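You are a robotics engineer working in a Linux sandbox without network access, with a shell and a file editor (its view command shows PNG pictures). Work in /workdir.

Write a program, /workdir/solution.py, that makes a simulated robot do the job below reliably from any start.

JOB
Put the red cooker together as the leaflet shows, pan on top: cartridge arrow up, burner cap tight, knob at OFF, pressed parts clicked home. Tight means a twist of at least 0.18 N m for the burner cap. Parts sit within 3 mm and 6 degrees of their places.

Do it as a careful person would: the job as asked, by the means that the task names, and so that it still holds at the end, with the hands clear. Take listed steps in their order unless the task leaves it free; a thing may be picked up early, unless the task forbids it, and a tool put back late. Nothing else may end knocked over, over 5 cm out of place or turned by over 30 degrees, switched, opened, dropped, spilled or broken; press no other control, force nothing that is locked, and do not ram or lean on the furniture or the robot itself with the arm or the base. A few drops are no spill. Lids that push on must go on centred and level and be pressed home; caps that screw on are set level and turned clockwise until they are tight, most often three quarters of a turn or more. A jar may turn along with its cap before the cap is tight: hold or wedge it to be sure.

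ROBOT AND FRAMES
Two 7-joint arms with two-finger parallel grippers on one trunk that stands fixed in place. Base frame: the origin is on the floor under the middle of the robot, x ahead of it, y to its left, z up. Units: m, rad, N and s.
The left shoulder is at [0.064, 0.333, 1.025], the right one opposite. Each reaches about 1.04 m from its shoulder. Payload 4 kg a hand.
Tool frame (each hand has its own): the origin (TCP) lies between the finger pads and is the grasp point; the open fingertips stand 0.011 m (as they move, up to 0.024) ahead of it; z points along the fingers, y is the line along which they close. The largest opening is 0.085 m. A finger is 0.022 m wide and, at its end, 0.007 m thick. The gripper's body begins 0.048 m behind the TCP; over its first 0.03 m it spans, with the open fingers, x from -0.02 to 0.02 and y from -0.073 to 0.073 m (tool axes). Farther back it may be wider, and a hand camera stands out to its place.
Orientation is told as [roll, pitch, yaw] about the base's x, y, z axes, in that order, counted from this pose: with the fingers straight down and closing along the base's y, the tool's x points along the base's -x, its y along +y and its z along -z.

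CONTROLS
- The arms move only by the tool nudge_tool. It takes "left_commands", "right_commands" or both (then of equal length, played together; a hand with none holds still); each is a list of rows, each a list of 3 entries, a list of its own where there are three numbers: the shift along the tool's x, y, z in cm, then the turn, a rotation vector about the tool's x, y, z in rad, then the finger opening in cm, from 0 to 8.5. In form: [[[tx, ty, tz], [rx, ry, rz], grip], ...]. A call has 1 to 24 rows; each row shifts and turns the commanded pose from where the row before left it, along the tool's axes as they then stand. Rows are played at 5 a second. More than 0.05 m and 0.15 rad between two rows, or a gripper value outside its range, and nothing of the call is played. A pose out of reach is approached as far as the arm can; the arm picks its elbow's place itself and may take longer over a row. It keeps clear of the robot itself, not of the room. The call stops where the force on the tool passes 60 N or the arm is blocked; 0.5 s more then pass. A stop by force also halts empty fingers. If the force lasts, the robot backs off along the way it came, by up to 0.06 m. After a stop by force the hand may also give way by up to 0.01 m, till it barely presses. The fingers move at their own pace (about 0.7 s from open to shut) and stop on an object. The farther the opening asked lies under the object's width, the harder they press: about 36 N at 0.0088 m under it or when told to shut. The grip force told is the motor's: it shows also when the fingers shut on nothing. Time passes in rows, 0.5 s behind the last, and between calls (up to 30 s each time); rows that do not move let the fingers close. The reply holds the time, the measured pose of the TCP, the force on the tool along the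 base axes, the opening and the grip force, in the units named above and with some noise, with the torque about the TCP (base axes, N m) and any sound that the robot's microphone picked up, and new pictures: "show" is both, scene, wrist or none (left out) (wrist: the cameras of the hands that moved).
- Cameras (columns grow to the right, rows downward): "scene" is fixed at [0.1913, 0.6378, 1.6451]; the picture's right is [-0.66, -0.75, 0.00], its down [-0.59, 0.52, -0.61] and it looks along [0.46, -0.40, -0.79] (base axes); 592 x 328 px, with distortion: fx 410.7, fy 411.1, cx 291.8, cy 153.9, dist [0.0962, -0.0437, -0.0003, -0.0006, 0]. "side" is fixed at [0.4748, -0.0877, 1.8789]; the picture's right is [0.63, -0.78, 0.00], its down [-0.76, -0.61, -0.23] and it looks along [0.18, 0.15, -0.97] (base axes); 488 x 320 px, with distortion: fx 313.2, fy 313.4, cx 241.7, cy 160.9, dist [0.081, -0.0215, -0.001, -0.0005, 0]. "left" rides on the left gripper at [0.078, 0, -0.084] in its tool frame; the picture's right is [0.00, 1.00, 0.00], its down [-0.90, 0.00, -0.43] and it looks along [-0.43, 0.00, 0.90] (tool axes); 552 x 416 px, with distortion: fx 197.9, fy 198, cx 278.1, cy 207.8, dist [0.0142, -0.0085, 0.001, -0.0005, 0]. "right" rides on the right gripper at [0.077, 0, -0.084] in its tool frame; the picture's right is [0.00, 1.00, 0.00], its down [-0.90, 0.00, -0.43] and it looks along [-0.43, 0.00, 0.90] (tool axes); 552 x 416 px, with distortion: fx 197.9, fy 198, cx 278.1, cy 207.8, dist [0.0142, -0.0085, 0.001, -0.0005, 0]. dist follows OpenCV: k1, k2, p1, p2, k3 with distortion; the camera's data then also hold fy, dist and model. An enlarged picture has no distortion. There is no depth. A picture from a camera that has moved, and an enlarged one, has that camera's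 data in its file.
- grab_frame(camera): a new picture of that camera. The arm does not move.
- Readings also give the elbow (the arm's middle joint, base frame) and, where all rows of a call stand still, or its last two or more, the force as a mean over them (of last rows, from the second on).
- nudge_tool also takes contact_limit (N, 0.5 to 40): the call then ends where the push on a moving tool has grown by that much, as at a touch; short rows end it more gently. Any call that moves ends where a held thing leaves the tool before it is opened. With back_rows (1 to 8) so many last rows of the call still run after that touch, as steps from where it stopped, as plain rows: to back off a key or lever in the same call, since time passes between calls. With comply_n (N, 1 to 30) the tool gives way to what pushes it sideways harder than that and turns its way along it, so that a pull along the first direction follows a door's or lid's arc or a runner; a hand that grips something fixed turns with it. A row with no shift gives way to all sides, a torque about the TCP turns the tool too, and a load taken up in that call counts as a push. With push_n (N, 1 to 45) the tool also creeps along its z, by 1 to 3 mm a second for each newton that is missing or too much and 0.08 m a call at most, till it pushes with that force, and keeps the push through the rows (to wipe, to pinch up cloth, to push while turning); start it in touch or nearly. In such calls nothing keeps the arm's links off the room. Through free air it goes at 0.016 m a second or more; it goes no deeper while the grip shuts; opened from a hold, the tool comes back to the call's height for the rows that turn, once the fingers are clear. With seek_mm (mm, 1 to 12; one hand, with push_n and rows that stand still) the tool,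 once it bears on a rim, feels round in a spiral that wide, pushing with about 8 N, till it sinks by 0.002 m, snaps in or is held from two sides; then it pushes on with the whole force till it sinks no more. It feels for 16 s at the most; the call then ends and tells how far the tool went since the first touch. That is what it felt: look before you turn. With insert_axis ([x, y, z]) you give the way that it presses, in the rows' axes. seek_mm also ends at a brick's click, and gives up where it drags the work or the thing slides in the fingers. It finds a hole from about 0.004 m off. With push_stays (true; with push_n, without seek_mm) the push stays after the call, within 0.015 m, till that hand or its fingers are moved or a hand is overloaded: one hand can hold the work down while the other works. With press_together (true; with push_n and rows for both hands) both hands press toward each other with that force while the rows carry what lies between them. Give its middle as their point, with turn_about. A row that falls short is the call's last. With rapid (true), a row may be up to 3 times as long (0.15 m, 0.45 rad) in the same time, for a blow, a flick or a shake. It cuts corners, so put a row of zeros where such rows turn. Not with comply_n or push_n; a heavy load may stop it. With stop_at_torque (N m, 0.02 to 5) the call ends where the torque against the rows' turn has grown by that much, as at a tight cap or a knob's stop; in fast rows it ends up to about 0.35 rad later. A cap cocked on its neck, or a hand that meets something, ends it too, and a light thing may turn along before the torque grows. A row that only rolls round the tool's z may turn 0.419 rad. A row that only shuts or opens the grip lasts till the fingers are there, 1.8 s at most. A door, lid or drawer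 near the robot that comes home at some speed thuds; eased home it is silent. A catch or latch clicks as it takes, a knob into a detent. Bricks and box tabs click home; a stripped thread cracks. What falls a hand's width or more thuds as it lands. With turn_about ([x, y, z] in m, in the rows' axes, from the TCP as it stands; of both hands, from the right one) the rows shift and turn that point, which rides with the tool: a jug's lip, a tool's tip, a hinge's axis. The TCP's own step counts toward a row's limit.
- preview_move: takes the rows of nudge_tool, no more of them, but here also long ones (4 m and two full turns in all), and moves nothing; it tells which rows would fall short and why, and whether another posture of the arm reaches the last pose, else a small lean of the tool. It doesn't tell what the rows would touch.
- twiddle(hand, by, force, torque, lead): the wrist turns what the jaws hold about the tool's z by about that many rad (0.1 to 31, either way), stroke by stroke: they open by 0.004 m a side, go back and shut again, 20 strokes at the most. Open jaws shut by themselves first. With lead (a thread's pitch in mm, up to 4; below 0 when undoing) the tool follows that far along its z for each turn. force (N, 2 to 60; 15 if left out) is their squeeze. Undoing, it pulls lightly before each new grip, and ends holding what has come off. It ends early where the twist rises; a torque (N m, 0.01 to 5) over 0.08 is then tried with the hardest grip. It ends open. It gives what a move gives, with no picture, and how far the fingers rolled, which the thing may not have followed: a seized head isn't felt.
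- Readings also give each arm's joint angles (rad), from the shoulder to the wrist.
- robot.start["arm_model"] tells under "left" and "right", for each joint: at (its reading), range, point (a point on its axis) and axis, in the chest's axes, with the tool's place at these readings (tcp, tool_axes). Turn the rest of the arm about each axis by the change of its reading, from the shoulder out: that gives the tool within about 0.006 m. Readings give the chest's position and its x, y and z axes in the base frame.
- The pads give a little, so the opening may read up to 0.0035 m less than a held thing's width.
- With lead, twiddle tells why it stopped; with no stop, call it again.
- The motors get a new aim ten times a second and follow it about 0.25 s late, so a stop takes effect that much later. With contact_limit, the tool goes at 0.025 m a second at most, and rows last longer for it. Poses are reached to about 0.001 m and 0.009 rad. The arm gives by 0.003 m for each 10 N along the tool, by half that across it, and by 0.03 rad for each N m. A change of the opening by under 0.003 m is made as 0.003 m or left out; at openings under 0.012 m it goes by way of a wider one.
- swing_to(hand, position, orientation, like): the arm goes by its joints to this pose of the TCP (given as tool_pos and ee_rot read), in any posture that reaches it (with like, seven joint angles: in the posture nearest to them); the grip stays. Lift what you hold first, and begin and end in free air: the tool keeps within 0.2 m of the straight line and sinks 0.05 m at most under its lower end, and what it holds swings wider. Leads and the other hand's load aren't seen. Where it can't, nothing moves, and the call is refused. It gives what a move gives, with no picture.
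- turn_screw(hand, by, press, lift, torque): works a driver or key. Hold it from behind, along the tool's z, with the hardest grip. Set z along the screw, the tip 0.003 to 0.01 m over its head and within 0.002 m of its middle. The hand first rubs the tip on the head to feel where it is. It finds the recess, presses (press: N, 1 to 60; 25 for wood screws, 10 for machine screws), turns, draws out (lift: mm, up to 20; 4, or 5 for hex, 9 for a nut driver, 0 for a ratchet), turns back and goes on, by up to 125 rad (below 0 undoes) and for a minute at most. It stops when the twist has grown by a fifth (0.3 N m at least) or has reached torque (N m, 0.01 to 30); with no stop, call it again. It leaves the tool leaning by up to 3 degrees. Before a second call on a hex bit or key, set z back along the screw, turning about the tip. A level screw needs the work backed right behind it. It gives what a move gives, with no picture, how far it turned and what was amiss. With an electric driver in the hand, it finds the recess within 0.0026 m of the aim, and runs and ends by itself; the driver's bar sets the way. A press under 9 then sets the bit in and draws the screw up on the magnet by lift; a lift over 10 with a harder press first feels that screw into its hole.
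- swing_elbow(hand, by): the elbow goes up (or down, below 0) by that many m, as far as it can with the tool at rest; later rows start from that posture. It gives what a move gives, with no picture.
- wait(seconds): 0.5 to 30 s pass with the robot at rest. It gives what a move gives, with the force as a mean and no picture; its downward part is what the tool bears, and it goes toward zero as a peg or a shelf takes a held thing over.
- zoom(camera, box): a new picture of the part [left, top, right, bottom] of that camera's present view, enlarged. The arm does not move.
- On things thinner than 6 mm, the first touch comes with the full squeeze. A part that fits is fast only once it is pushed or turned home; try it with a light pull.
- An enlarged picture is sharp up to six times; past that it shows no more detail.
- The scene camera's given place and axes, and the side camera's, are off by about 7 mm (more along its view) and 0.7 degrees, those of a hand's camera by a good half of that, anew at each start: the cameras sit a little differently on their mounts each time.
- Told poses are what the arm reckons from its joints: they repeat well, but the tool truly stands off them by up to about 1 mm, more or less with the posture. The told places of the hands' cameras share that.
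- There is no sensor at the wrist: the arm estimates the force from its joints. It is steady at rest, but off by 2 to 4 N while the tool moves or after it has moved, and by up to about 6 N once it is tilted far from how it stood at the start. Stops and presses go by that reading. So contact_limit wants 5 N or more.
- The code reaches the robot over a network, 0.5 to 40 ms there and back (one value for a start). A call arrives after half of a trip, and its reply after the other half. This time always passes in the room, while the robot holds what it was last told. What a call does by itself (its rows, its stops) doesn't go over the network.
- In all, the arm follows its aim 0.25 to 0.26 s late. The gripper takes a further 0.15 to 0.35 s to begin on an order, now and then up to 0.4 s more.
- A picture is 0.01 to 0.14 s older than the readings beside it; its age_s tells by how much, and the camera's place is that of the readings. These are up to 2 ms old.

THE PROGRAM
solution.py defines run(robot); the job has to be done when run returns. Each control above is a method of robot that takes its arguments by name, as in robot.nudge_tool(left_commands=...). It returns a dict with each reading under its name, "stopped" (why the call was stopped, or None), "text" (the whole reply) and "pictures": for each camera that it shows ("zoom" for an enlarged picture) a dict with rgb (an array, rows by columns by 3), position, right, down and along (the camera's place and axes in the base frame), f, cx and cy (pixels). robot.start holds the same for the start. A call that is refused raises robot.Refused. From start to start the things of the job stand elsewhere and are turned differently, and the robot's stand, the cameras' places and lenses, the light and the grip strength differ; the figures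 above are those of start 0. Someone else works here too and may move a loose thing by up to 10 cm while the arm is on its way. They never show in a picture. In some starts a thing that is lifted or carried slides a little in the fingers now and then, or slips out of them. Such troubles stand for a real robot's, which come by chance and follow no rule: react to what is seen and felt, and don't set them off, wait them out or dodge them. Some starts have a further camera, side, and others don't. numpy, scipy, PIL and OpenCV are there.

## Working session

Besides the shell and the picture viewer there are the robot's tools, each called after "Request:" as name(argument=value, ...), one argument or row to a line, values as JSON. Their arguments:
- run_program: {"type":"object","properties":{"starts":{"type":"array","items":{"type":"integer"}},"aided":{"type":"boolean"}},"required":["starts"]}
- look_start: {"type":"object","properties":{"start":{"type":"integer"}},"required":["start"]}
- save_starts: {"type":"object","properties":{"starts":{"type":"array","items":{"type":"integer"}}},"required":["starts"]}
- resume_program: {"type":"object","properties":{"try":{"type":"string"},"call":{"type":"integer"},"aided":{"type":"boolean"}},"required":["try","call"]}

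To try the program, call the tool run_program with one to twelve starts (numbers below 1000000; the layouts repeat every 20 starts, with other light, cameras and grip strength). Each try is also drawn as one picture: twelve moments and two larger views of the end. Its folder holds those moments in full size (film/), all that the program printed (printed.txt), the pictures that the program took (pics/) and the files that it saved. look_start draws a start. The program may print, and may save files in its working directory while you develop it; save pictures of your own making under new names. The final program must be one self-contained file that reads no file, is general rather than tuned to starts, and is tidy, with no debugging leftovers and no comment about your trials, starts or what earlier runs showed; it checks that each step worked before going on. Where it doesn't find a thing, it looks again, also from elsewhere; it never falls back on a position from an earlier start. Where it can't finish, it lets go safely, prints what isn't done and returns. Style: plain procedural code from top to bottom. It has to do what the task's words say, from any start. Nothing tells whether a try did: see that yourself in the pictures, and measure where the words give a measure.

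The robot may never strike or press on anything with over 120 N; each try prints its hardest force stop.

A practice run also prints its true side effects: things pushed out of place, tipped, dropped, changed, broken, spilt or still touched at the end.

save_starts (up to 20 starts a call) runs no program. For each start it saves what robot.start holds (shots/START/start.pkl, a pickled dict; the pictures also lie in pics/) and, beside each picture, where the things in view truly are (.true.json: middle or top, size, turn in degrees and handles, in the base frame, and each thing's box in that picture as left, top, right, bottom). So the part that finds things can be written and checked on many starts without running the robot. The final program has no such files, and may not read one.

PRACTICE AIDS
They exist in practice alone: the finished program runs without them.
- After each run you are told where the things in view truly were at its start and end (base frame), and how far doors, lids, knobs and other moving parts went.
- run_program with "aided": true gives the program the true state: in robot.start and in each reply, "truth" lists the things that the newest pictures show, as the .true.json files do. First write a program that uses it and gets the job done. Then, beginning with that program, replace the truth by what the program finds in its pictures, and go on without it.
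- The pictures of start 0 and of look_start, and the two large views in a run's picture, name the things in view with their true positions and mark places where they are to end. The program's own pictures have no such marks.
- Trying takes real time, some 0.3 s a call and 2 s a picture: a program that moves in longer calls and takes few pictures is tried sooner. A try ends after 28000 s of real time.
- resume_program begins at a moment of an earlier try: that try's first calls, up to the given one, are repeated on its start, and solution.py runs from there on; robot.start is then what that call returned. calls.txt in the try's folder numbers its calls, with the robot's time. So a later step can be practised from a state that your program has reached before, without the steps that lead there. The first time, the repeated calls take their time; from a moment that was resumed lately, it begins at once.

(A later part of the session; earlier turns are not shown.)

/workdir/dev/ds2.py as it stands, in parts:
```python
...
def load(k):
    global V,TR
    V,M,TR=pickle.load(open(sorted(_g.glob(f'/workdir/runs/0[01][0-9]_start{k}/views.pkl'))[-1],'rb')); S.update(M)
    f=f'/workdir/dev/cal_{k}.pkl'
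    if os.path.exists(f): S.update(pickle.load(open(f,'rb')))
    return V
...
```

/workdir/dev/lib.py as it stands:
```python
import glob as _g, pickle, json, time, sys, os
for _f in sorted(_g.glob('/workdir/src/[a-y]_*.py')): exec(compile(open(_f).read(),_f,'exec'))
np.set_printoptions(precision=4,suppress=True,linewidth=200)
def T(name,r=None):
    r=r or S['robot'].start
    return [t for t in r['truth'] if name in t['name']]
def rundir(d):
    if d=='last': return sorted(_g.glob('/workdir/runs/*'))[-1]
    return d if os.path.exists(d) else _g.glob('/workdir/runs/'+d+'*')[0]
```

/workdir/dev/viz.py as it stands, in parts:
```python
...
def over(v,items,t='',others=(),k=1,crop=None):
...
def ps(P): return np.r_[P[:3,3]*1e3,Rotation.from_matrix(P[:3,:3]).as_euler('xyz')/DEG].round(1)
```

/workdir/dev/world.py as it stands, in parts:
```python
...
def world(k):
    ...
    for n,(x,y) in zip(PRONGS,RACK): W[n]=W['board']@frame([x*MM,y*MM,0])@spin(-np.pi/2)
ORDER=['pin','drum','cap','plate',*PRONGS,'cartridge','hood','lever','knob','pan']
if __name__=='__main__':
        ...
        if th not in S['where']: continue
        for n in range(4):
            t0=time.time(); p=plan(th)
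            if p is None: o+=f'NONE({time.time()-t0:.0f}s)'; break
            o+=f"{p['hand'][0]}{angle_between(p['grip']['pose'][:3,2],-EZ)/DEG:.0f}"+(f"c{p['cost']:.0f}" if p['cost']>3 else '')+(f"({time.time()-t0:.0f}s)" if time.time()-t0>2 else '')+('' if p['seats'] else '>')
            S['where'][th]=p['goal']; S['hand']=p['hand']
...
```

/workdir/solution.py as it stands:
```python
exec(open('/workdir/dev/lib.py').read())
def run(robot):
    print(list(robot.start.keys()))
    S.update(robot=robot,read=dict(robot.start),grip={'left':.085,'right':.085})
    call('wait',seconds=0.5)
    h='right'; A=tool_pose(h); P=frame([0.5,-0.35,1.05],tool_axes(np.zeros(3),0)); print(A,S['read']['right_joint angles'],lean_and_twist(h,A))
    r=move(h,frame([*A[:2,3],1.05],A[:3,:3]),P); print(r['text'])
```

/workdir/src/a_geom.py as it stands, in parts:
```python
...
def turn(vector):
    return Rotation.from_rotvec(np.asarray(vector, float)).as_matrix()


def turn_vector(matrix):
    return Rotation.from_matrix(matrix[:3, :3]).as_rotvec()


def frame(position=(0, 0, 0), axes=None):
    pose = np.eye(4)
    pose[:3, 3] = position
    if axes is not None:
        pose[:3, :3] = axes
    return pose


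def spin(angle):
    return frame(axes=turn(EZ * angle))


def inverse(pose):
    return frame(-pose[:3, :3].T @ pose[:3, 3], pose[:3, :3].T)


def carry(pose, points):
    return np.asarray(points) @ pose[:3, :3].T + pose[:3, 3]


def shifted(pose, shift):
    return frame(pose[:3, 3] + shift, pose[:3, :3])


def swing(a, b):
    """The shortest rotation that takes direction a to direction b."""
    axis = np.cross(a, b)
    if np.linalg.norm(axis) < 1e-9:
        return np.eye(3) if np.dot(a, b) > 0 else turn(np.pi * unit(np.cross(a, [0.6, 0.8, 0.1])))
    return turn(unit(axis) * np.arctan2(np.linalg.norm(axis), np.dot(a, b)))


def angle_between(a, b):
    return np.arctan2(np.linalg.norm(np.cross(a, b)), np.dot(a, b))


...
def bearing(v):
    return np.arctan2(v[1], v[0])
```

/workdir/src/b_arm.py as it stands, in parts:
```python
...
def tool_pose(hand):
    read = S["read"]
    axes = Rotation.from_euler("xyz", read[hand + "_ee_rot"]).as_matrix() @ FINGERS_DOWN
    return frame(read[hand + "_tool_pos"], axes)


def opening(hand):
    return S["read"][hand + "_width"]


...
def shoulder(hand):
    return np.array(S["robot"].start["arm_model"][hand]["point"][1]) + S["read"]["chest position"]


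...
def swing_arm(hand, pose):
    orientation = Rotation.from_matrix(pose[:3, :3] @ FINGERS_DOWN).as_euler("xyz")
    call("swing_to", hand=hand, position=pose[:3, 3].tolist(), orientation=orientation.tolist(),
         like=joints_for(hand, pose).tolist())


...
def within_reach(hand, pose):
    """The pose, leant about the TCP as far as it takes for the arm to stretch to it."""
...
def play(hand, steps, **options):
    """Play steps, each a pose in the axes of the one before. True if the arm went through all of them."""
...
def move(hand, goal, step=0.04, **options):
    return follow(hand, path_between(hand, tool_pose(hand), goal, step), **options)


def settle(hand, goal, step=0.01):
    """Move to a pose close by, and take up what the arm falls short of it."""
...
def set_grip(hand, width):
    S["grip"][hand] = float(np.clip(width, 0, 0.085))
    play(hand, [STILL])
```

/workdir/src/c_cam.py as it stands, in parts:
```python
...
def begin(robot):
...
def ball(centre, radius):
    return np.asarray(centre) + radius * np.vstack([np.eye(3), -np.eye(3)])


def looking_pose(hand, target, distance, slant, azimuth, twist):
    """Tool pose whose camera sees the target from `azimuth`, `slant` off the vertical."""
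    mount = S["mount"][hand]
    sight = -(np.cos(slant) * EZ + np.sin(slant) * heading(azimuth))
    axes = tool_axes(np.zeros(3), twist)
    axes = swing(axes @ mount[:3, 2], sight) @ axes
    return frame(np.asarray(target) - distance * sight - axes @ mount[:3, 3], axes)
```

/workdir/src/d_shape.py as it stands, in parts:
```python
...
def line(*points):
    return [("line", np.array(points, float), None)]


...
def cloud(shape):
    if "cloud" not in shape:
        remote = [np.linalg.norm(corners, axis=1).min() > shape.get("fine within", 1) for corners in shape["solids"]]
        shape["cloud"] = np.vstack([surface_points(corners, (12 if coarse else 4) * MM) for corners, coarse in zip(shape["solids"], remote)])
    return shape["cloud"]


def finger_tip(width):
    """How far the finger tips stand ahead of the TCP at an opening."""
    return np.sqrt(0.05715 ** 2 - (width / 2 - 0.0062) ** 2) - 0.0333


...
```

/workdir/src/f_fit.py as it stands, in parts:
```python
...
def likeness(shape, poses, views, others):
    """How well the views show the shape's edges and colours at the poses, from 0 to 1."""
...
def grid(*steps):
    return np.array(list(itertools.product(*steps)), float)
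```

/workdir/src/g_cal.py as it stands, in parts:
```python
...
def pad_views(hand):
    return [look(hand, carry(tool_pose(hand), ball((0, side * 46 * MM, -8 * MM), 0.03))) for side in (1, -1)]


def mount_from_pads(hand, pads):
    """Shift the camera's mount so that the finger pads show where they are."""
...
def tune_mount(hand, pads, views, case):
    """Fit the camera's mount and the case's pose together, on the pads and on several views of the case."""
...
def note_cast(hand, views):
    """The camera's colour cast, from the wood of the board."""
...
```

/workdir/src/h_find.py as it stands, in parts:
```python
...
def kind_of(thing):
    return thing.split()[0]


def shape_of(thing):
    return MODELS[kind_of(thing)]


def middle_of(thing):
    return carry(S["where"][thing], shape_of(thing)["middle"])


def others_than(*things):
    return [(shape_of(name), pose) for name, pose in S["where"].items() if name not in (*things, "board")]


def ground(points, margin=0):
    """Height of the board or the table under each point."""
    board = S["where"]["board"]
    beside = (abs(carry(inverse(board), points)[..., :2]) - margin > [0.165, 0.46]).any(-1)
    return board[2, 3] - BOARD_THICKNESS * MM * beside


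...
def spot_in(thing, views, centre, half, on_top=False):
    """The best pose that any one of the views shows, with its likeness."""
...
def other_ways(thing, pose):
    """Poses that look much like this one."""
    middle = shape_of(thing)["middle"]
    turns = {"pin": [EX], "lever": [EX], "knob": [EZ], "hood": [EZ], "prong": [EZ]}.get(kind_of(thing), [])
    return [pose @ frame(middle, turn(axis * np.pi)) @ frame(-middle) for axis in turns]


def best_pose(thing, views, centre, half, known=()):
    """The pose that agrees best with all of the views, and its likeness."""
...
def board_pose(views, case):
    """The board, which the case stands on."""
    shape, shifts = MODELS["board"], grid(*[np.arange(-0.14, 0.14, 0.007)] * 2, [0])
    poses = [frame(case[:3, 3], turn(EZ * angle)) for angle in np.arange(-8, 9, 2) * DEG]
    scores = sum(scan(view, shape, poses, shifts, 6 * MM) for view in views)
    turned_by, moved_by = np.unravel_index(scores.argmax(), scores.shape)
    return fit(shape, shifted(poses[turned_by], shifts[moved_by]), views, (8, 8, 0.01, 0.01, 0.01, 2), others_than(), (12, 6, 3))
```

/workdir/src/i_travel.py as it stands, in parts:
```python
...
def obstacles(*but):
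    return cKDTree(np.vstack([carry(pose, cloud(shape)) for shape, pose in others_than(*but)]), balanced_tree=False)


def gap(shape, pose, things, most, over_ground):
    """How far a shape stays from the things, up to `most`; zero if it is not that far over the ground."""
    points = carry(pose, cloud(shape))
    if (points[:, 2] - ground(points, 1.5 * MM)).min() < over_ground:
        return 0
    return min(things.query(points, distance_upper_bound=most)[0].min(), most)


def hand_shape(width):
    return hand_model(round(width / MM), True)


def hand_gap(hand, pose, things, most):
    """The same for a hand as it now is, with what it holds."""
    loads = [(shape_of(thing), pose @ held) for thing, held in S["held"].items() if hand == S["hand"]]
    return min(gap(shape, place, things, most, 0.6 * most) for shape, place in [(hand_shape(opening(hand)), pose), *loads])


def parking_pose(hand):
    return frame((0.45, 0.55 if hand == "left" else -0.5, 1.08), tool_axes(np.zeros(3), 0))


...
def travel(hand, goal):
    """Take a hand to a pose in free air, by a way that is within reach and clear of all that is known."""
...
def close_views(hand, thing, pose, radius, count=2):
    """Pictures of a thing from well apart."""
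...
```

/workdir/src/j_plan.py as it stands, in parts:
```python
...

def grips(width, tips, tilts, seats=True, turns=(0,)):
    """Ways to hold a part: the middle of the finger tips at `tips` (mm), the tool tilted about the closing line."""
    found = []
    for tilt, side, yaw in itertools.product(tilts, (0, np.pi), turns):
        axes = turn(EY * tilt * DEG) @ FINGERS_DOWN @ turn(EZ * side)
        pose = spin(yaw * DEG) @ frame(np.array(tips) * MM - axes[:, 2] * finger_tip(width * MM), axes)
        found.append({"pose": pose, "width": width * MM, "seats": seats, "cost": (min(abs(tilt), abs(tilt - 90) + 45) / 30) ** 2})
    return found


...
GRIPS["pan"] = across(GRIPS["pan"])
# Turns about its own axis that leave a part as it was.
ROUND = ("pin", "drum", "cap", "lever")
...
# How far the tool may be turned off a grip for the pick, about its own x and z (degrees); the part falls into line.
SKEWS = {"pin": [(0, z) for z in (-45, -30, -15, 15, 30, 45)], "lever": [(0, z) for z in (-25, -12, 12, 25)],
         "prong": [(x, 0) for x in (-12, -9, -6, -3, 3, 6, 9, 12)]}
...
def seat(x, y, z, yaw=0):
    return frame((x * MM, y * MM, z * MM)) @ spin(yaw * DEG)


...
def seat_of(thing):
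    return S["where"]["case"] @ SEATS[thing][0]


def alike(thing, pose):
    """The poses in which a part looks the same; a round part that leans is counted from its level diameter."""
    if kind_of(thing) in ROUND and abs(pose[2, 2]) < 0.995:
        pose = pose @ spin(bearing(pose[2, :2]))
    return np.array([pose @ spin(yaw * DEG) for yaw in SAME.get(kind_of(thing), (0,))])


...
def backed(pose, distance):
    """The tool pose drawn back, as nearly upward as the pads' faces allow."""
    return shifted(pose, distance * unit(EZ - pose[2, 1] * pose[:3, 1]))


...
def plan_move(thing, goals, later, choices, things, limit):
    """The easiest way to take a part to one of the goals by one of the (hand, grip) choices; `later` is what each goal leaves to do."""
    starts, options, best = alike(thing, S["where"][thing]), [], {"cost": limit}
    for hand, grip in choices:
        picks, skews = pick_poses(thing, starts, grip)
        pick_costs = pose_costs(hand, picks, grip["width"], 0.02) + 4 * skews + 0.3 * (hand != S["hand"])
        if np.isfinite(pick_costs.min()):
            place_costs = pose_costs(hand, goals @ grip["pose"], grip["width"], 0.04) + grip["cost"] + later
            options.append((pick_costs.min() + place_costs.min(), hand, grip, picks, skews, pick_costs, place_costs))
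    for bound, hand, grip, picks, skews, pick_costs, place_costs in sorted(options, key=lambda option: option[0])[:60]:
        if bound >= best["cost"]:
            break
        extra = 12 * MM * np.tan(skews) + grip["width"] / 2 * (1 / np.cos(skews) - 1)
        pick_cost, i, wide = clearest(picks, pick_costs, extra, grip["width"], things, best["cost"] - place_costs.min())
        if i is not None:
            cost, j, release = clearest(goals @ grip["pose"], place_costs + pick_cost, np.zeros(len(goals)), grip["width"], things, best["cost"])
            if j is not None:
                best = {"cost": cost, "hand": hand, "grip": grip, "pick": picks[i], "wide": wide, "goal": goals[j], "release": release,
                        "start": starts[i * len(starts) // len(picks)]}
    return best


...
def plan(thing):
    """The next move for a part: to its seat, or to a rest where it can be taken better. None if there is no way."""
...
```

View /workdir/v/a.jpg

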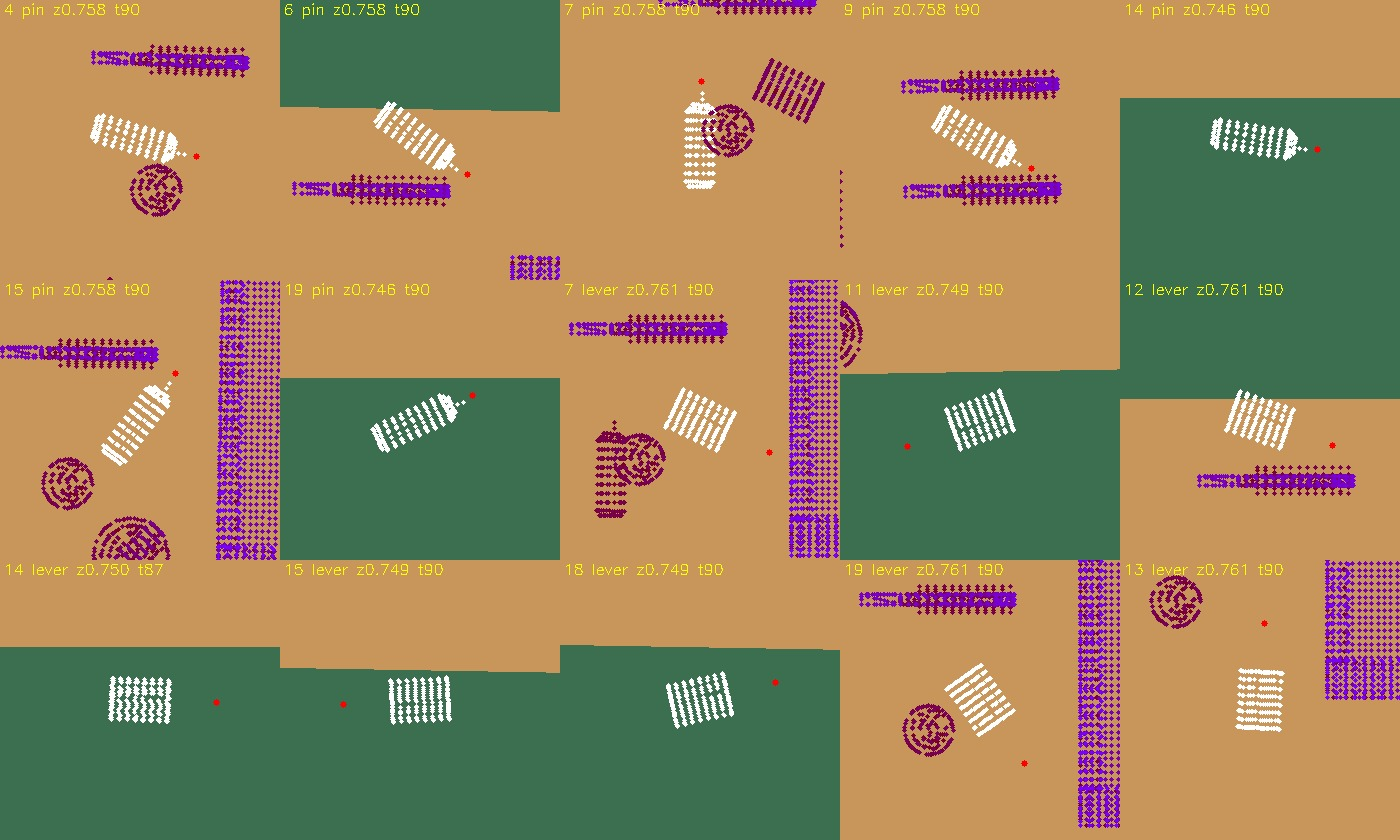

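```bash
cd /workdir; python3 - <<'E'
p='src/j_plan.py'; s=open(p).read()
i=s.index('def grips('); j=s.index('# Turns about its own axis')
s=s[:i]+'''def grips(width, tips, tilts, turns=(0,), seats=True, cost=0, base=STILL):
    """Ways to hold a part: the middle of the finger tips at `tips` (mm), the tool tilted about the closing line."""
    found = []
    for tilt, side, yaw in itertools.product(tilts, (0, np.pi), turns):
        axes = turn(EY * tilt * DEG) @ FINGERS_DOWN @ turn(EZ * side)
        pose = spin(yaw * DEG) @ base @ frame(np.array(tips) * MM - axes[:, 2] * finger_tip(width * MM), axes)
        found.append({"pose": pose, "width": width * MM, "seats": seats, "cost": cost + (tilt / 30) ** 2 * (abs(tilt) <= 30)})
    return found


def side_grips(width, lowest, past, tilts, **more):
    """Grips on a round part that may be lying: the pads end `lowest` over its foot and `past` beyond its axis."""
    return [grip for tilt in tilts for grip in
            grips(width, (10 * abs(np.cos(tilt * DEG)) - past, 0, lowest + 10 * np.sin(tilt * DEG)), [tilt], **more)]


def end_grips(length, pasts, **more):
    """Grips on both ends of a lying part."""
    base = frame(EZ * length * MM / 2, np.array([EY, EZ, EX]).T)
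    return [grip for past in pasts for grip in grips(length, (0, 0, -past), [0], base=base, seats=False, cost=8 / past, **more)]


AROUND = np.arange(0, 360, 15)
GRIPS = {"pin": grips(12, (0, 0, 19), (0, 15)) + side_grips(12, 13, 5, (35, 45, 55), cost=1) + end_grips(40, (5, 2.5))
         + side_grips(12, 9, 5, (70, 90), seats=False) + [grip for lowest in (-8, 20) for grip in side_grips(12, lowest, 5, (70, 90), seats=False, cost=2)],
         "drum": grips(52, (0, 0, 8), (0, 10, 20)) + side_grips(52, 2, 13, (45, 60, 90, 135), seats=False),
         "cap": grips(55.4, (0, 0, 3), [0]) + side_grips(55.4, 2, 10, (10, 20), cost=3),
         "plate": grips(11, (74, 0, 4), [0], [45]) + grips(11, (74, 0, 6), (-12, 12), [45], cost=2),
         "prong": grips(4, (10, 0, 25), range(-30, 31, 10)),
         "cartridge": grips(65, (-10, 0, 56), [90], AROUND) + grips(65, (-8, 0, 56), (60, 75, 105, 120), AROUND[::2], cost=0.5),
         "hood": grips(15.4, (0, 0, 49), [0]) + grips(15.4, (0, 0, 52), (-25, -12, 12, 25)),
         "lever": grips(18, (0, 0, 7), (0, 12, 24)) + side_grips(18, 2, 8, (35, 45, 55, 70, 90), seats=False)
         + side_grips(18, 2, 8, [135], seats=False, cost=2) + end_grips(24, (8, 4)),
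         "knob": grips(8, (0, 0, 15.5), [0]) + grips(8, (0, 0, 18), (-24, -12, 12, 24)) + end_grips(28, [10], turns=AROUND[::2])
         + side_grips(32, 1.5, 10, (10, 30), seats=False, turns=AROUND) + side_grips(32, 1.5, 14, (45, 60, 90, 135), seats=False, turns=AROUND),
         "pan": grips(3.2, (0, 57.4, 42), (-30, -15, 0, 15, 30), AROUND[4:-3] - 90)}
'''+s[j:]
s=s.replace('''SKEWS = {"pin": [(0, z) for z in (-45, -30, -15, 15, 30, 45)], "lever": [(0, z) for z in (-25, -12, 12, 25)],''','''SKEWS = {"pin": [(0, z) for z in (-30, -20, -10, 10, 20, 30)], "lever": [(0, z) for z in (-20, -10, 10, 20)],''')
s=s.replace('''grip["width"] / 2 * (1 / np.cos(skews) - 1)
''','''grip["width"] / 2 * (1 / np.cos(skews) - 1)
        extra = 6 * MM * np.sin(skews) if abs(grip["pose"][2, 1]) > 0.9 else extra
''')
open(p,'w').write(s)
p='dev/world.py'; s=open(p).read()
s=s.replace('''o+=f"{p['hand'][0]}''','''o+=f"{p['hand'][0]}{'E' if abs(p['grip']['pose'][2,1])>.9 else ''}''')
s=s.replace("ORDER=['pin'","ONLY=os.environ.get('ONLY')\nORDER=['pin'").replace("        for n in range(4):\n","        if ONLY and th not in ONLY: S['where'][th]=seat_of(th); continue\n        for n in range(4):\n")
open(p,'w').write(s)
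E
export ONLY=pin,lever,knob OMP_NUM_THREADS=1 OPENBLAS_NUM_THREADS=1; timeout 570 python3 dev/world.py 0 1 2 3 4 5 6 7 8 9 > /tmp/a.txt & timeout 570 python3 dev/world.py 10 11 12 13 14 15 16 17 18 19 > /tmp/b.txt; wait; cat /tmp/a.txt /tmp/b.txt
```

```text
0 pin:r90c9(5s)>r35c3 lever:r70c12(3s)>l0 knob:l12
1 pin:l55c7 lever:l45c8(3s)>l0 knob:r45c10>l12
2 pin:l70c9(5s)>l0 lever:l0 knob:l12
3 pin:l70c8(5s)>r15 lever:l90c16(4s)>l45c8(3s)>l0 knob:l12
4 pin:lE90c14(5s)>l35c4 lever:l70c8(3s)>l0 knob:r12c4
5 pin:lE90c16(6s)>l35c3(2s) lever:l55c8(3s)>l0 knob:l12
6 pin:NONE(6s) lever:l70c10(3s)>r0 knob:r12
7 pin:lE90c15(6s)>l35c3 lever:l90c20(4s)>l45c8(3s)>l0 knob:r45c9>l12
8 pin:l70c9(5s)>l0 lever:l70c8(3s)>r0 knob:l12
9 pin:NONE(7s) lever:l55c9(3s)>l0 knob:l12
10 pin:l70c9(6s)>l15 lever:l70c9(3s)>l0 knob:l12
11 pin:r35c3(2s) lever:lE90c15(3s)>l45c8(3s)>l0 knob:l12
12 pin:rE90c11(6s)>l35c4(2s) lever:lE90c17(3s)>l45c8(3s)>l0 knob:l60c8>l12
13 pin:r35c3 lever:lE90c15(4s)>l45c8(3s)>l0 knob:l12
14 pin:rE90c11(5s)>r35c5 lever:rE90c15(4s)>r45c8(3s)>r0 knob:r12c7
15 pin:l90c19(6s)>l45c4 lever:rE90c18(4s)>l45c8(3s)>r0 knob:l12
16 pin:l45c4 lever:l55c11(3s)>l0 knob:l12
17 pin:l90c12(5s)>l35c3 lever:l55c8(3s)>l0 knob:r12
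18 pin:r70c9(5s)>l0 lever:lE90c15(3s)>l45c8(3s)>l0 knob:l12
19 pin:rE90c12(5s)>r35c3 lever:lE90c16(3s)>l45c8(3s)>l0 knob:r12c5
```

```bash
cd /workdir; cat > src/k_locate.py <<'E'


# ---------------------------------------------------------------- keeping track of things

WORK_AREA = np.array([0.69, 0.1, 0.75])
BELIEVED = 0.42


def place_case(pose):
    S["where"].update({"case": pose, **{name: pose @ offset for name, offset in S["seated"].items()}})


def nearest_hand(point):
    return min(HANDS, key=lambda hand: np.linalg.norm(point - shoulder(hand)) - 0.06 * (hand == S["hand"]))


def overview(hand, y, slant):
    """One wide picture and four closer ones of a stretch of the table."""
    middle = np.array([WORK_AREA[0], y, WORK_AREA[2]])
    travel(hand, looking_pose(hand, middle - 0.09 * EX, 0.41, slant, 0, 0))
    corners = grid((-0.13, 0.13), (-0.14, 0.14), [0])
    return look(hand, ball(middle, 0.3)), [look(hand, middle + tile + corners) for tile in grid((-0.115, 0.11), (-0.12, 0.12), [0])]


def survey(offset=0.0, slant=10 * DEG):
    views = [overview(hand, WORK_AREA[1] + y + offset, slant) for hand, y in (("right", -0.38), ("left", 0), ("left", 0.38))]
    return [wide for wide, _ in views], [tile for _, tiles in views for tile in tiles]


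def spot(thing, wides, tiles, on_top=False):
    """Note where the survey's pictures show a thing."""
    views = wides if shape_of(thing)["radius"] > 0.06 else tiles
    pose, score = spot_in(thing, views, S["where"]["board"][:3, 3], (0.235, 0.62), on_top)
    S["where"].pop(thing, None)
    if score > 0.3:
        S["where"][thing] = pose
    return score > 0.3


def level_fit(pose, views, height_slack):
    """Fit the case, which stands level."""
    pose = frame(pose[:3, 3]) @ spin(bearing(pose[:3, 0]))
    return fit(MODELS["case"], pose, views, (6, 6, height_slack, 0.02, 0.02, 2), others_than("case") + loads(), (8, 4, 2, 1.5))


def take_stock():
    """Find the case, true up both cameras on it and on the finger pads, then find the board and the parts."""
    S["where"]["board"] = frame(WORK_AREA)
    for hand in HANDS:
        swing_arm(hand, parking_pose(hand))
    pads = {hand: pad_views(hand) for hand in HANDS}
    for hand in HANDS:
        mount_from_pads(hand, pads[hand])
    for offset in (0, 0.1, -0.1):
        wides, tiles = survey(offset)
        for hand in HANDS:
            note_cast(hand, [view for view in wides if view["hand"] == hand])
        if spot("case", wides, tiles):
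            break
    else:
        return False
    for hand in ("left", "right"):
        views = close_views(hand, "case", S["where"]["case"], 0.15, 3)
        seeds = [shifted(S["where"]["case"], EZ * rise * MM) for rise in (-8, 0, 8)]
        case, _ = max((level_fit(seed, views, 5) for seed in seeds), key=lambda found: found[1])
        place_case(tune_mount(hand, pads[hand], views, case))
    S["where"]["board"] = S["where"]["fixtures"] = board_pose(wides, S["where"]["case"])[0]
    for name, (x, y) in zip(PRONGS, RACK):
        S["where"][name] = S["where"]["board"] @ seat(x, y, 0, -90)
    for thing in ("plate", "hood", "cartridge", "pan", "drum", "cap", "knob", "lever", "pin"):
        spot(thing, wides, tiles)
    return True


def look_at(thing):
    """Fit a part to two pictures from close by; returns them, or None if it is not there."""
    pose, middle = S["where"][thing], middle_of(thing)
    views = close_views(nearest_hand(middle), thing, pose, shape_of(thing)["radius"] + 0.02)
    pose, score = best_pose(thing, views, np.r_[middle[:2], ground(middle)], 0.03, [pose]) if views else (None, 0)
    if score < BELIEVED:
        return None
    S["where"][thing] = pose
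    return views


def search_near(thing):
    """Look for a part round the place where it last was."""
    middle = middle_of(thing)
    centre = np.r_[middle[:2], ground(middle)]
    views = close_views(nearest_hand(middle), thing, shifted(S["where"][thing], centre - middle), 0.15)
    pose, score = spot_in(thing, views, centre, (0.14, 0.14), True)
    if score > 0.3:
        S["where"][thing] = pose
    return score > 0.3


def locate(thing):
    """Find a part: where it last was, near there, or anywhere. Returns the close pictures of it."""
    views = thing in S["where"] and (look_at(thing) or search_near(thing) and look_at(thing))
    for offset, slant in ((0.06, 20 * DEG), (-0.08, 0)):
        views = views or spot(thing, *survey(offset, slant), True) and look_at(thing)
    return views
E
cat > src/l_handle.py <<'E'


# ---------------------------------------------------------------- taking and putting

def loads():
    return [(shape_of(thing), tool_pose(S["hand"]) @ held) for thing, held in S["held"].items()]


def pose_in_hand(thing):
    return tool_pose(S["hand"]) @ S["held"][thing]


def tool_for(thing, goal, rise=0):
    return shifted(goal @ inverse(S["held"][thing]), EZ * rise)


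def check_hold(thing):
    """See how the part lies between the fingers. False if it is gone."""
    hand, shape, pose = S["hand"], shape_of(thing), pose_in_hand(thing)
    if opening(hand) < S["width"] - 5 * MM:
        return False
    view, tool = look(hand, ball(carry(pose, shape["middle"]), shape["radius"] + 5 * MM)), tool_pose(hand)
    seeds = [pose] + [shifted(pose, tool[:3, :3] @ shift * MM) for shift in ((5, 0, 0), (-5, 0, 0), (0, 0, 6))]
    fits = [fit(shape, seed, [view], (2, 0.3, 2, 0.7, 5, 2), (), (4, 2.5, 1.5, 1.5), tool[:3, :3], pose) for seed in seeds]
    pose, score = max(fits, key=lambda found: found[1] + 0.03 * (found is fits[0]))
    S["held"][thing] = inverse(tool) @ pose
    return score > 0.3


def let_go(thing, width):
    hand = S["hand"]
    S["where"][thing] = pose_in_hand(thing)
    S["held"].clear()
    set_grip(hand, width)
    move(hand, within_reach(hand, backed(tool_pose(hand), 0.045)), 0.015)


def pick_up(thing, way, views):
    """Take a part as planned. False if it is no longer there or does not come along."""
    hand, shape, before = way["hand"], shape_of(thing), S["where"][thing]
    set_grip(hand, way["wide"])
    if not travel(hand, within_reach(hand, backed(way["pick"], 0.045))):
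        return False
    view = look(hand, ball(middle_of(thing), shape["radius"] + 8 * MM))
    pose, _ = fit(shape, before, views + [view], (2, 2, 2, 3, 3, 3), others_than(thing), (3, 1.5, 1.5))
    if likeness(shape, [pose], [view], others_than(thing)) < 0.25:
        return False
    shift = carry(pose, shape["middle"]) - middle_of(thing)
    pick = shifted(way["pick"], shift)
    settle(hand, backed(pick, 0.012))
    move(hand, pick, 0.004, contact_limit=8)
    set_grip(hand, max(way["grip"]["width"] - 12 * MM, 0))
    short = (inverse(tool_pose(hand)) @ pick)[:3, 3] * [1, 0, 1]
    S["held"][thing], S["width"] = frame(short) @ inverse(way["grip"]["pose"]), way["grip"]["width"]
    del S["where"][thing]
    lifted = abs(opening(hand) - S["width"]) < 5 * MM and move(hand, within_reach(hand, shifted(tool_pose(hand), 0.03 * EZ)), 0.008)
    if lifted and check_hold(thing):
        return True
    let_go(thing, way["wide"])
    return False


def squared(thing, goal):
    """The goal, turned about its axis to suit the hold if the part is round."""
    if kind_of(thing) not in ROUND:
        return goal
    pose = pose_in_hand(thing)
    return frame(goal[:3, 3], swing(pose[:3, 2], goal[:3, 2]) @ pose[:3, :3])


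def put_down(thing, way):
    """Set the held part down on the board."""
    hand, goal = way["hand"], way["goal"]
    if travel(hand, within_reach(hand, tool_for(thing, goal, 0.025))) and check_hold(thing):
        goal = squared(thing, goal)
        settle(hand, tool_for(thing, goal, 6 * MM))
        move(hand, tool_for(thing, goal, -3 * MM), 1.5 * MM, contact_limit=5)
    let_go(thing, way["release"])


def recheck_case(thing):
    """Fit the case anew, last of all round the part's seat. False if it is not where it was."""
    hand, spot_on_it = S["hand"], carry(seat_of(thing), shape_of(thing)["middle"] * [1, 1, 0])
    views = [look(hand, ball(spot_on_it, radius)) for radius in (0.13, 0.05)]
    case, score = level_fit(S["where"]["case"], views, 0.3)
    if score > 0.3:
        place_case(case)
    return score > 0.3


def push(hand, newtons, **options):
    down = tool_pose(hand)[:3, :3].T @ -EZ
    return play(hand, [STILL] * 8, push_n=newtons, insert_axis=down.tolist(), **options)


def height_over(thing, goal):
    return pose_in_hand(thing)[2, 3] - goal[2, 3]


def put_on_seat(thing, way):
    hand, rise = way["hand"], SEATS[thing][1] * MM
    offset = inverse(S["where"]["case"]) @ way["goal"]
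    if travel(hand, within_reach(hand, tool_for(thing, way["goal"], rise + 0.015))) and recheck_case(thing) and check_hold(thing):
        goal = squared(thing, S["where"]["case"] @ offset)
        settle(hand, tool_for(thing, goal, rise + 4 * MM))
        move(hand, tool_for(thing, goal, -3 * MM), 3 * MM, contact_limit=6)
        note("touch", thing, height_over(thing, goal))
        if height_over(thing, goal) > rise - 3 * MM:
            push(hand, 10, seek_mm=4)
            note("sought", thing, height_over(thing, goal))
        if kind_of(thing) in ("pin", "prong", "lever", "knob"):
            push(hand, 40)
            note("pressed", thing, height_over(thing, goal))
        if thing == "cap":
            screw_on(hand, goal)
    let_go(thing, way["release"])


def screw_on(hand, goal):
    pass
E
cat > src/y_run.py <<'E'


# ---------------------------------------------------------------- the job

def misfit(thing):
    """How far a part is from its seat: sideways and up (m), and turned (rad)."""
    pose, middle = S["where"][thing], shape_of(thing)["middle"]
    goals = alike(thing, seat_of(thing))
    turned_by = min(np.linalg.norm(turn_vector(inverse(goal) @ pose)) for goal in goals)
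    if kind_of(thing) in ROUND:
        turned_by = angle_between(pose[:3, 2], EZ)
    shift = carry(pose, middle) - carry(goals[0], middle)
    return np.linalg.norm(shift[:2]), shift[2], turned_by


def is_home(thing):
    sideways, up, turned_by = misfit(thing)
    return sideways < 2.5 * MM and abs(up) < 3.5 * MM and turned_by < 5 * DEG


def assemble(thing):
    for _ in range(5):
        set_grip(S["hand"], 0.085)
        views = locate(thing)
        if not views:
            return False
        if is_home(thing):
            S["seated"][thing] = inverse(S["where"]["case"]) @ S["where"][thing]
            return True
        way = plan(thing)
        if way is None:
            return False
        if pick_up(thing, way, views):
            (put_on_seat if way["seats"] else put_down)(thing, way)
    return False


def run(robot):
    begin(robot)
    if take_stock():
        for thing in SEATS:
            if not assemble(thing):
                break
E
python3 - <<'E'
p='/workdir/src/i_travel.py'; s=open(p).read()
s=s.replace('''    return cKDTree(np.vstack([carry(pose, cloud(shape)) for shape, pose in others_than(*but)]), balanced_tree=False)''','''    return cKDTree(np.vstack([-EZ] + [carry(pose, cloud(shape)) for shape, pose in others_than(*but)]), balanced_tree=False)''')
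s=s.replace('''    loads = [(shape_of(thing), pose @ held) for thing, held in S["held"].items() if hand == S["hand"]]
    return min(gap(shape, place, things, most, 0.6 * most) for shape, place in [(hand_shape(opening(hand)), pose), *loads])''','''    parts = [(hand_shape(opening(hand)), pose)] + [(shape_of(thing), pose @ held) for thing, held in S["held"].items()]
    return min(gap(shape, place, things, most, 0.4 * most) for shape, place in parts)''')
open(p,'w').write(s)
E
cat > dev/debug.py <<'E'

# ======== dev harness (not part of the final program)
import pickle, time, os, glob as _g, traceback
exec(open('/workdir/dev/viz.py').read())
np.set_printoptions(precision=1,suppress=True,linewidth=200)
DBG={'n':0,'pic':0,'t0':time.time(),'depth':0}
def log(*a):
    with open('log.txt','a') as f: print(f"{DBG['n']:4d}",*a,file=f)
def note(*a): log('  NOTE',*[round(x*1e3,1) if isinstance(x,float) else x for x in a])
def pc(P): return ' '.join(f'{x:.1f}' for x in ps(P))
def rel(P): return pc(inverse(S['where']['case'])@P)
def pic(name,views,items,others=()):
    DBG['pic']+=1; os.makedirs('dbg',exist_ok=True)
    ims=[over(v,items,f"{DBG['n']} {name}",others) for v in views]
    cv2.imwrite(f"dbg/{DBG['pic']:03d}_{name.split()[0]}.jpg",np.hstack(ims),[1,88]); return DBG['pic']
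class Counted:
    def __init__(s,r): s.r=r; s.start=r.start; s.Refused=r.Refused
    def __getattr__(s,name):
        def f(**k):
            out=getattr(s.r,name)(**k); DBG['n']+=1
            with open('replies.txt','a') as g: print('#####',DBG['n'],name,{a:(b if 'commands' not in a else len(b)) for a,b in k.items()},'\n',out['text'],file=g)
            if name not in('zoom','grab_frame'):
                h=S['hand']; o={a:b for a,b in k.items() if 'commands' not in a and a!='insert_axis'}
                txt=[l for l in out['text'].split('\n') if not l.startswith(('t:','left','right','chest'))]
                if (o and name=='nudge_tool') or out['stopped'] or any(w in out['text'] for w in('sound','reach','click','thud')):
                    log('   ',name,o if name=='nudge_tool' else '','F',np.array(out[h+'_contact_force']),'w %.1f'%(out[h+'_width']*1e3),'|',' '.join(txt)[:260])
            return out
        return f
def wrapped(name,after):
    f=globals()[name]
    def g(*a,**k):
        t=time.time(); r=f(*a,**k); after(r,time.time()-t,*a,**k); return r
    globals()[name]=g
_look=look
def look(h,p):
    v=_look(h,p); v['call']=DBG['n']; DBG['last']=(DBG.get('last',[])+[v])[-3:]
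    os.makedirs('views',exist_ok=True)
    with open(f"views/{DBG['n']:04d}.pkl",'wb') as f: pickle.dump({**v,'rgb':cv2.imencode('.jpg',v['rgb'],[1,97])[1],'S':{k:S[k] for k in S if k not in('robot','read')}},f)
    return v
_fit=fit
def fit(*a,**k):
    r=_fit(*a,**k); DBG['fits']=(DBG.get('fits',[])+[r[1]])[-6:]; return r
def fits(n): return ' '.join(f'{x:.2f}' for x in DBG.get('fits',[])[-n:])
wrapped('spot_in',lambda r,dt,th,*a,**k: log('spot',th,r[0] is not None and pc(r[0]),round(r[1],2),f'{dt:.0f}s'))
wrapped('best_pose',lambda r,dt,th,views,*a,**k: log('best',th,r[0] is not None and pc(r[0])+' |case '+rel(r[0]),fits(1+len(other_ways(th,STILL))),f'{dt:.0f}s','pic',r[0] is not None and pic(th,views,[(shape_of(th),r[0])],others_than(th))))
wrapped('tune_mount',lambda r,dt,h,*a: log('mount',h,pc(S['mount'][h]@inverse(S['told_mount'][h])),'case',pc(r)))
wrapped('plan',lambda r,dt,th: log('PLAN',th,r and (r['hand'],'seat' if r['seats'] else 'rest '+pc(r['goal']),'cost %.1f'%r['cost'],'tilt %.0f'%(angle_between(r['grip']['pose'][:3,2],-EZ)/DEG),'w %.0f/%.0f/%.0f'%(r['grip']['width']*1e3,r['wide']*1e3,r['release']*1e3),'lean %.0f'%(angle_between(r['pick'][:3,2],-EZ)/DEG)),f'{dt:.0f}s'))
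_check=check_hold
def check_hold(th):
    b=S['held'][th].copy(); n=DBG['n']; r=_check(th); a=S['held'][th]; m=shape_of(th)['middle']
    log('  hold',th,r,'w %.1f'%(opening(S['hand'])*1e3),'shift',(carry(a,m)-carry(b,m))*1e3,'turn',turn_vector(a@inverse(b))/DEG,fits(4),'pic',DBG['n']>n and pic('hold',DBG['last'][-1:],[(shape_of(th),pose_in_hand(th))])); return r
_recheck=recheck_case
def recheck_case(th,*a):
    b=S['where']['case'].copy(); r=_recheck(th,*a)
    log('  case',r,'moved',pc(inverse(b)@S['where']['case']),fits(2),'pic',pic('case',DBG['last'][-2:],[('case',S['where']['case'])]+loads(),others_than('case')+loads())); return r
wrapped('pick_up',lambda r,dt,th,*a: log('  picked',th,r,'t=%.0f'%S['read']['t']))
wrapped('travel',lambda r,dt,h,g: r or log('  TRAVEL FAILED',h,pc(g)))
wrapped('is_home',lambda r,dt,th: log('  home?',th,r,np.array(misfit(th))*[1e3,1e3,1/DEG]) if misfit(th)[0]<0.03 else None)
def checkpoint(name):
    pickle.dump({k:v for k,v in S.items() if k not in('robot','read')},open(f"state_{DBG['n']}.pkl",'wb'))
    log('=====',name,'call',DBG['n'],'t=%.0f real %.0f'%(S['read']['t'],time.time()-DBG['t0']))
_assemble=assemble
def assemble(th):
    if th in S['seated']: return True
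    if th==CONF.get('stop'): raise SystemExit
    if th in CONF.get('skip',()): return True
    r=_assemble(th); checkpoint(f'{th} {r}'); DBG.setdefault('res',[]).append(th+('' if r else ' FAILED'))
    return r or CONF.get('go_on',False)
_stock=take_stock
def take_stock():
    if 'state' in CONF:
        st=pickle.load(open(CONF['state'],'rb')); S.update(st); DBG['n']=int(CONF['state'].split('_')[-1][:-4]); return True
    r=_stock(); checkpoint('stock'); return r
_run=run
def run(robot):
    try: _run(Counted(robot))
    except SystemExit: pass
    except Exception: log(traceback.format_exc()); print(traceback.format_exc()[-400:])
    log('END real %.0f'%(time.time()-DBG['t0']))
    if CONF: print([r for r in DBG.get('res',[]) if 'FAIL' in r])
E
cat > dev/build.py <<'E'
import glob,sys
# build.py            -> final ; build.py "dict(stop='drum')" -> with harness
s=''.join(open(f).read() for f in sorted(glob.glob('/workdir/src/[a-y]_*.py')))
if len(sys.argv)>1: s+='\nCONF='+sys.argv[1]+'\n'+open('/workdir/dev/debug.py').read()
open('/workdir/solution.py','w').write(s); compile(s,'solution.py','exec'); print(len(s.split('\n')),'lines')
E
python3 dev/build.py "dict(stop='cap',go_on=True)"
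```

```text
1584 lines
```

Request:
run_program(
  starts=[16,11,3],
)

```text
start 16: the program ran to its end; ended at 265 s after 153 calls; force stops 0; side effects: none; picture: runs/011_start16/film.png
truly, at the start (base frame, m): red cooker case middle [0.688, 0.164, 0.794], turned -92.0 degrees; burner drum middle [0.527, 0.616, 0.762], turned -34.0 degrees; square drip plate middle [0.785, 0.605, 0.759], turned 154.0 degrees; pan prong middle [0.825, 0.371, 0.777], turned -92.0 degrees; pan prong middle [0.78, 0.373, 0.777], turned -92.0 degrees; pan prong middle [0.735, 0.374, 0.777], turned -92.0 degrees; pan prong middle [0.69, 0.375, 0.777], turned -92.0 degrees; short orange cartridge middle [0.595, -0.09, 0.786], turned 178.0 degrees; cartridge hood middle [0.74, -0.068, 0.783], turned -85.0 degrees; little custard pan middle [0.769, -0.327, 0.779], turned 9.0 degrees; spark pin middle [0.526, 0.172, 0.758], turned 15.0 degrees; burner cap middle [0.61, 0.531, 0.76], turned 101.0 degrees; pointer knob middle [0.555, 0.362, 0.766], turned -142.0 degrees; lever grip middle [0.489, 0.338, 0.749], turned -98.0 degrees
truly, at the end (base frame, m): red cooker case middle [0.688, 0.164, 0.794], turned -92.0 degrees; burner drum middle [0.69, 0.22, 0.811], turned 27.0 degrees; square drip plate middle [0.785, 0.605, 0.759], turned 154.0 degrees; pan prong middle [0.825, 0.371, 0.777], turned -92.0 degrees; pan prong middle [0.78, 0.373, 0.777], turned -92.0 degrees; pan prong middle [0.735, 0.374, 0.777], turned -92.0 degrees; pan prong middle [0.69, 0.375, 0.777], turned -92.0 degrees; short orange cartridge middle [0.595, -0.09, 0.786], turned 178.0 degrees; cartridge hood middle [0.74, -0.068, 0.783], turned -85.0 degrees; little custard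 pan middle [0.769, -0.327, 0.779], turned 9.0 degrees; spark pin middle [0.659, 0.058, 0.068], turned -116.0 degrees; burner cap middle [0.61, 0.531, 0.76], turned 101.0 degrees; pointer knob middle [0.555, 0.362, 0.766], turned -142.0 degrees; lever grip middle [0.489, 0.338, 0.749], turned -98.0 degrees; cooker board middle [0.688, 0.169, 0.763], turned -92.0 degrees; cooker leaflet middle [1.019, 0.127, 0.873], turned -91.0 degrees
['pin FAILED']

start 11: the program ran to its end; ended at 230 s after 125 calls; force stops 0; side effects: none; picture: runs/011_start11/film.png
truly, at the start (base frame, m): red cooker case middle [0.682, 0.073, 0.794], turned -89.0 degrees; burner drum middle [0.578, 0.556, 0.76], turned 89.0 degrees; square drip plate middle [0.716, 0.48, 0.759], turned -92.0 degrees; pan prong middle [0.81, 0.285, 0.777], turned -89.0 degrees; pan prong middle [0.765, 0.285, 0.777], turned -89.0 degrees; pan prong middle [0.72, 0.284, 0.777], turned -89.0 degrees; pan prong middle [0.675, 0.284, 0.777], turned -89.0 degrees; short orange cartridge middle [0.599, -0.186, 0.786], turned -179.0 degrees; cartridge hood middle [0.783, -0.168, 0.783], turned 84.0 degrees; little custard pan middle [0.655, -0.391, 0.801], turned -90.0 degrees; spark pin middle [0.519, 0.102, 0.758], turned 147.0 degrees; burner cap middle [0.569, 0.412, 0.76], turned -89.0 degrees; pointer knob middle [0.53, 0.276, 0.766], turned -43.0 degrees; lever grip middle [0.494, 0.209, 0.749], turned 20.0 degrees
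truly, at the end (base frame, m): red cooker case middle [0.683, 0.073, 0.794], turned -89.0 degrees; burner drum middle [0.682, 0.128, 0.811], turned 106.0 degrees; square drip plate middle [0.717, 0.48, 0.759], turned -92.0 degrees; pan prong middle [0.81, 0.285, 0.777], turned -89.0 degrees; pan prong middle [0.765, 0.285, 0.777], turned -89.0 degrees; pan prong middle [0.72, 0.284, 0.777], turned -89.0 degrees; pan prong middle [0.675, 0.284, 0.777], turned -89.0 degrees; short orange cartridge middle [0.6, -0.186, 0.786], turned -179.0 degrees; cartridge hood middle [0.783, -0.168, 0.783], turned 84.0 degrees; little custard pan middle [0.655, -0.391, 0.801], turned -90.0 degrees; spark pin middle [0.645, 0.127, 0.812], turned -143.0 degrees; burner cap middle [0.569, 0.412, 0.76], turned -89.0 degrees; pointer knob middle [0.53, 0.276, 0.766], turned -43.0 degrees; lever grip middle [0.494, 0.209, 0.749], turned 20.0 degrees; cooker board middle [0.682, 0.078, 0.763], turned -89.0 degrees; cooker leaflet middle [1.024, 0.07, 0.873], turned -102.0 degrees
[]

start 3: the program ran to its end; ended at 305 s after 152 calls; force stops 1, the hardest at 60 N; side effects: none; picture: runs/011_start3/film.png
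truly, at the start (base frame, m): red cooker case middle [0.685, 0.075, 0.794], turned -90.0 degrees; burner drum middle [0.531, 0.528, 0.765], turned -173.0 degrees; square drip plate middle [0.725, 0.481, 0.759], turned 102.0 degrees; pan prong middle [0.815, 0.286, 0.777], turned -90.0 degrees; pan prong middle [0.77, 0.286, 0.777], turned -90.0 degrees; pan prong middle [0.725, 0.286, 0.777], turned -90.0 degrees; pan prong middle [0.68, 0.286, 0.777], turned -90.0 degrees; short orange cartridge middle [0.599, -0.183, 0.786], turned 180.0 degrees; cartridge hood middle [0.76, -0.165, 0.783], turned 90.0 degrees; little custard pan middle [0.716, -0.31, 0.801], turned 180.0 degrees; spark pin middle [0.634, 0.341, 0.758], turned -149.0 degrees; burner cap middle [0.551, 0.409, 0.76], turned 11.0 degrees; pointer knob middle [0.56, 0.34, 0.766], turned -40.0 degrees; lever grip middle [0.505, 0.304, 0.749], turned -66.0 degrees; cooker board middle [0.685, 0.08, 0.763], turned -90.0 degrees
truly, at the end (base frame, m): red cooker case middle [0.685, 0.075, 0.794], turned -90.0 degrees; burner drum middle [0.685, 0.13, 0.811], turned 159.0 degrees; square drip plate middle [0.725, 0.481, 0.759], turned 102.0 degrees; pan prong middle [0.815, 0.286, 0.777], turned -90.0 degrees; pan prong middle [0.77, 0.286, 0.777], turned -90.0 degrees; pan prong middle [0.725, 0.286, 0.777], turned -90.0 degrees; pan prong middle [0.68, 0.286, 0.777], turned -90.0 degrees; short orange cartridge middle [0.6, -0.182, 0.786], turned 180.0 degrees; cartridge hood middle [0.76, -0.165, 0.783], turned 90.0 degrees; little custard pan middle [0.716, -0.31, 0.801], turned 180.0 degrees; spark pin middle [0.649, 0.13, 0.812], turned -79.0 degrees; burner cap middle [0.551, 0.409, 0.76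], turned 11.0 degrees; pointer knob middle [0.56, 0.34, 0.766], turned -40.0 degrees; lever grip middle [0.505, 0.304, 0.749], turned -66.0 degrees; cooker board middle [0.685, 0.08, 0.763], turned -90.0 degrees; cooker leaflet middle [1.005, 0.071, 0.873], turned -79.0 degrees
solution.py:1550: UserWarning: Gimbal lock detected. Setting third angle to zero since it is not possible to uniquely determine all angles.
  wrapped('plan',lambda r,dt,th: log('PLAN',th,r and (r['hand'],'seat' if r['seats'] else 'rest '+pc(r['goal']),'cost %.1f'%r['cost'],'tilt %.0f'%(angle_between(r['grip']['pose'][:3,2],-EZ)/DEG),'w %.0f/%.0f/%.0f'%(r['grip']['width']*1e3,r['wide']*1e3,r['release']*1e3),'lean %.0f'%(angle_between(r['pick'][:3,2],-EZ)/DEG)),f'{dt:.0f}s'))
[]
```

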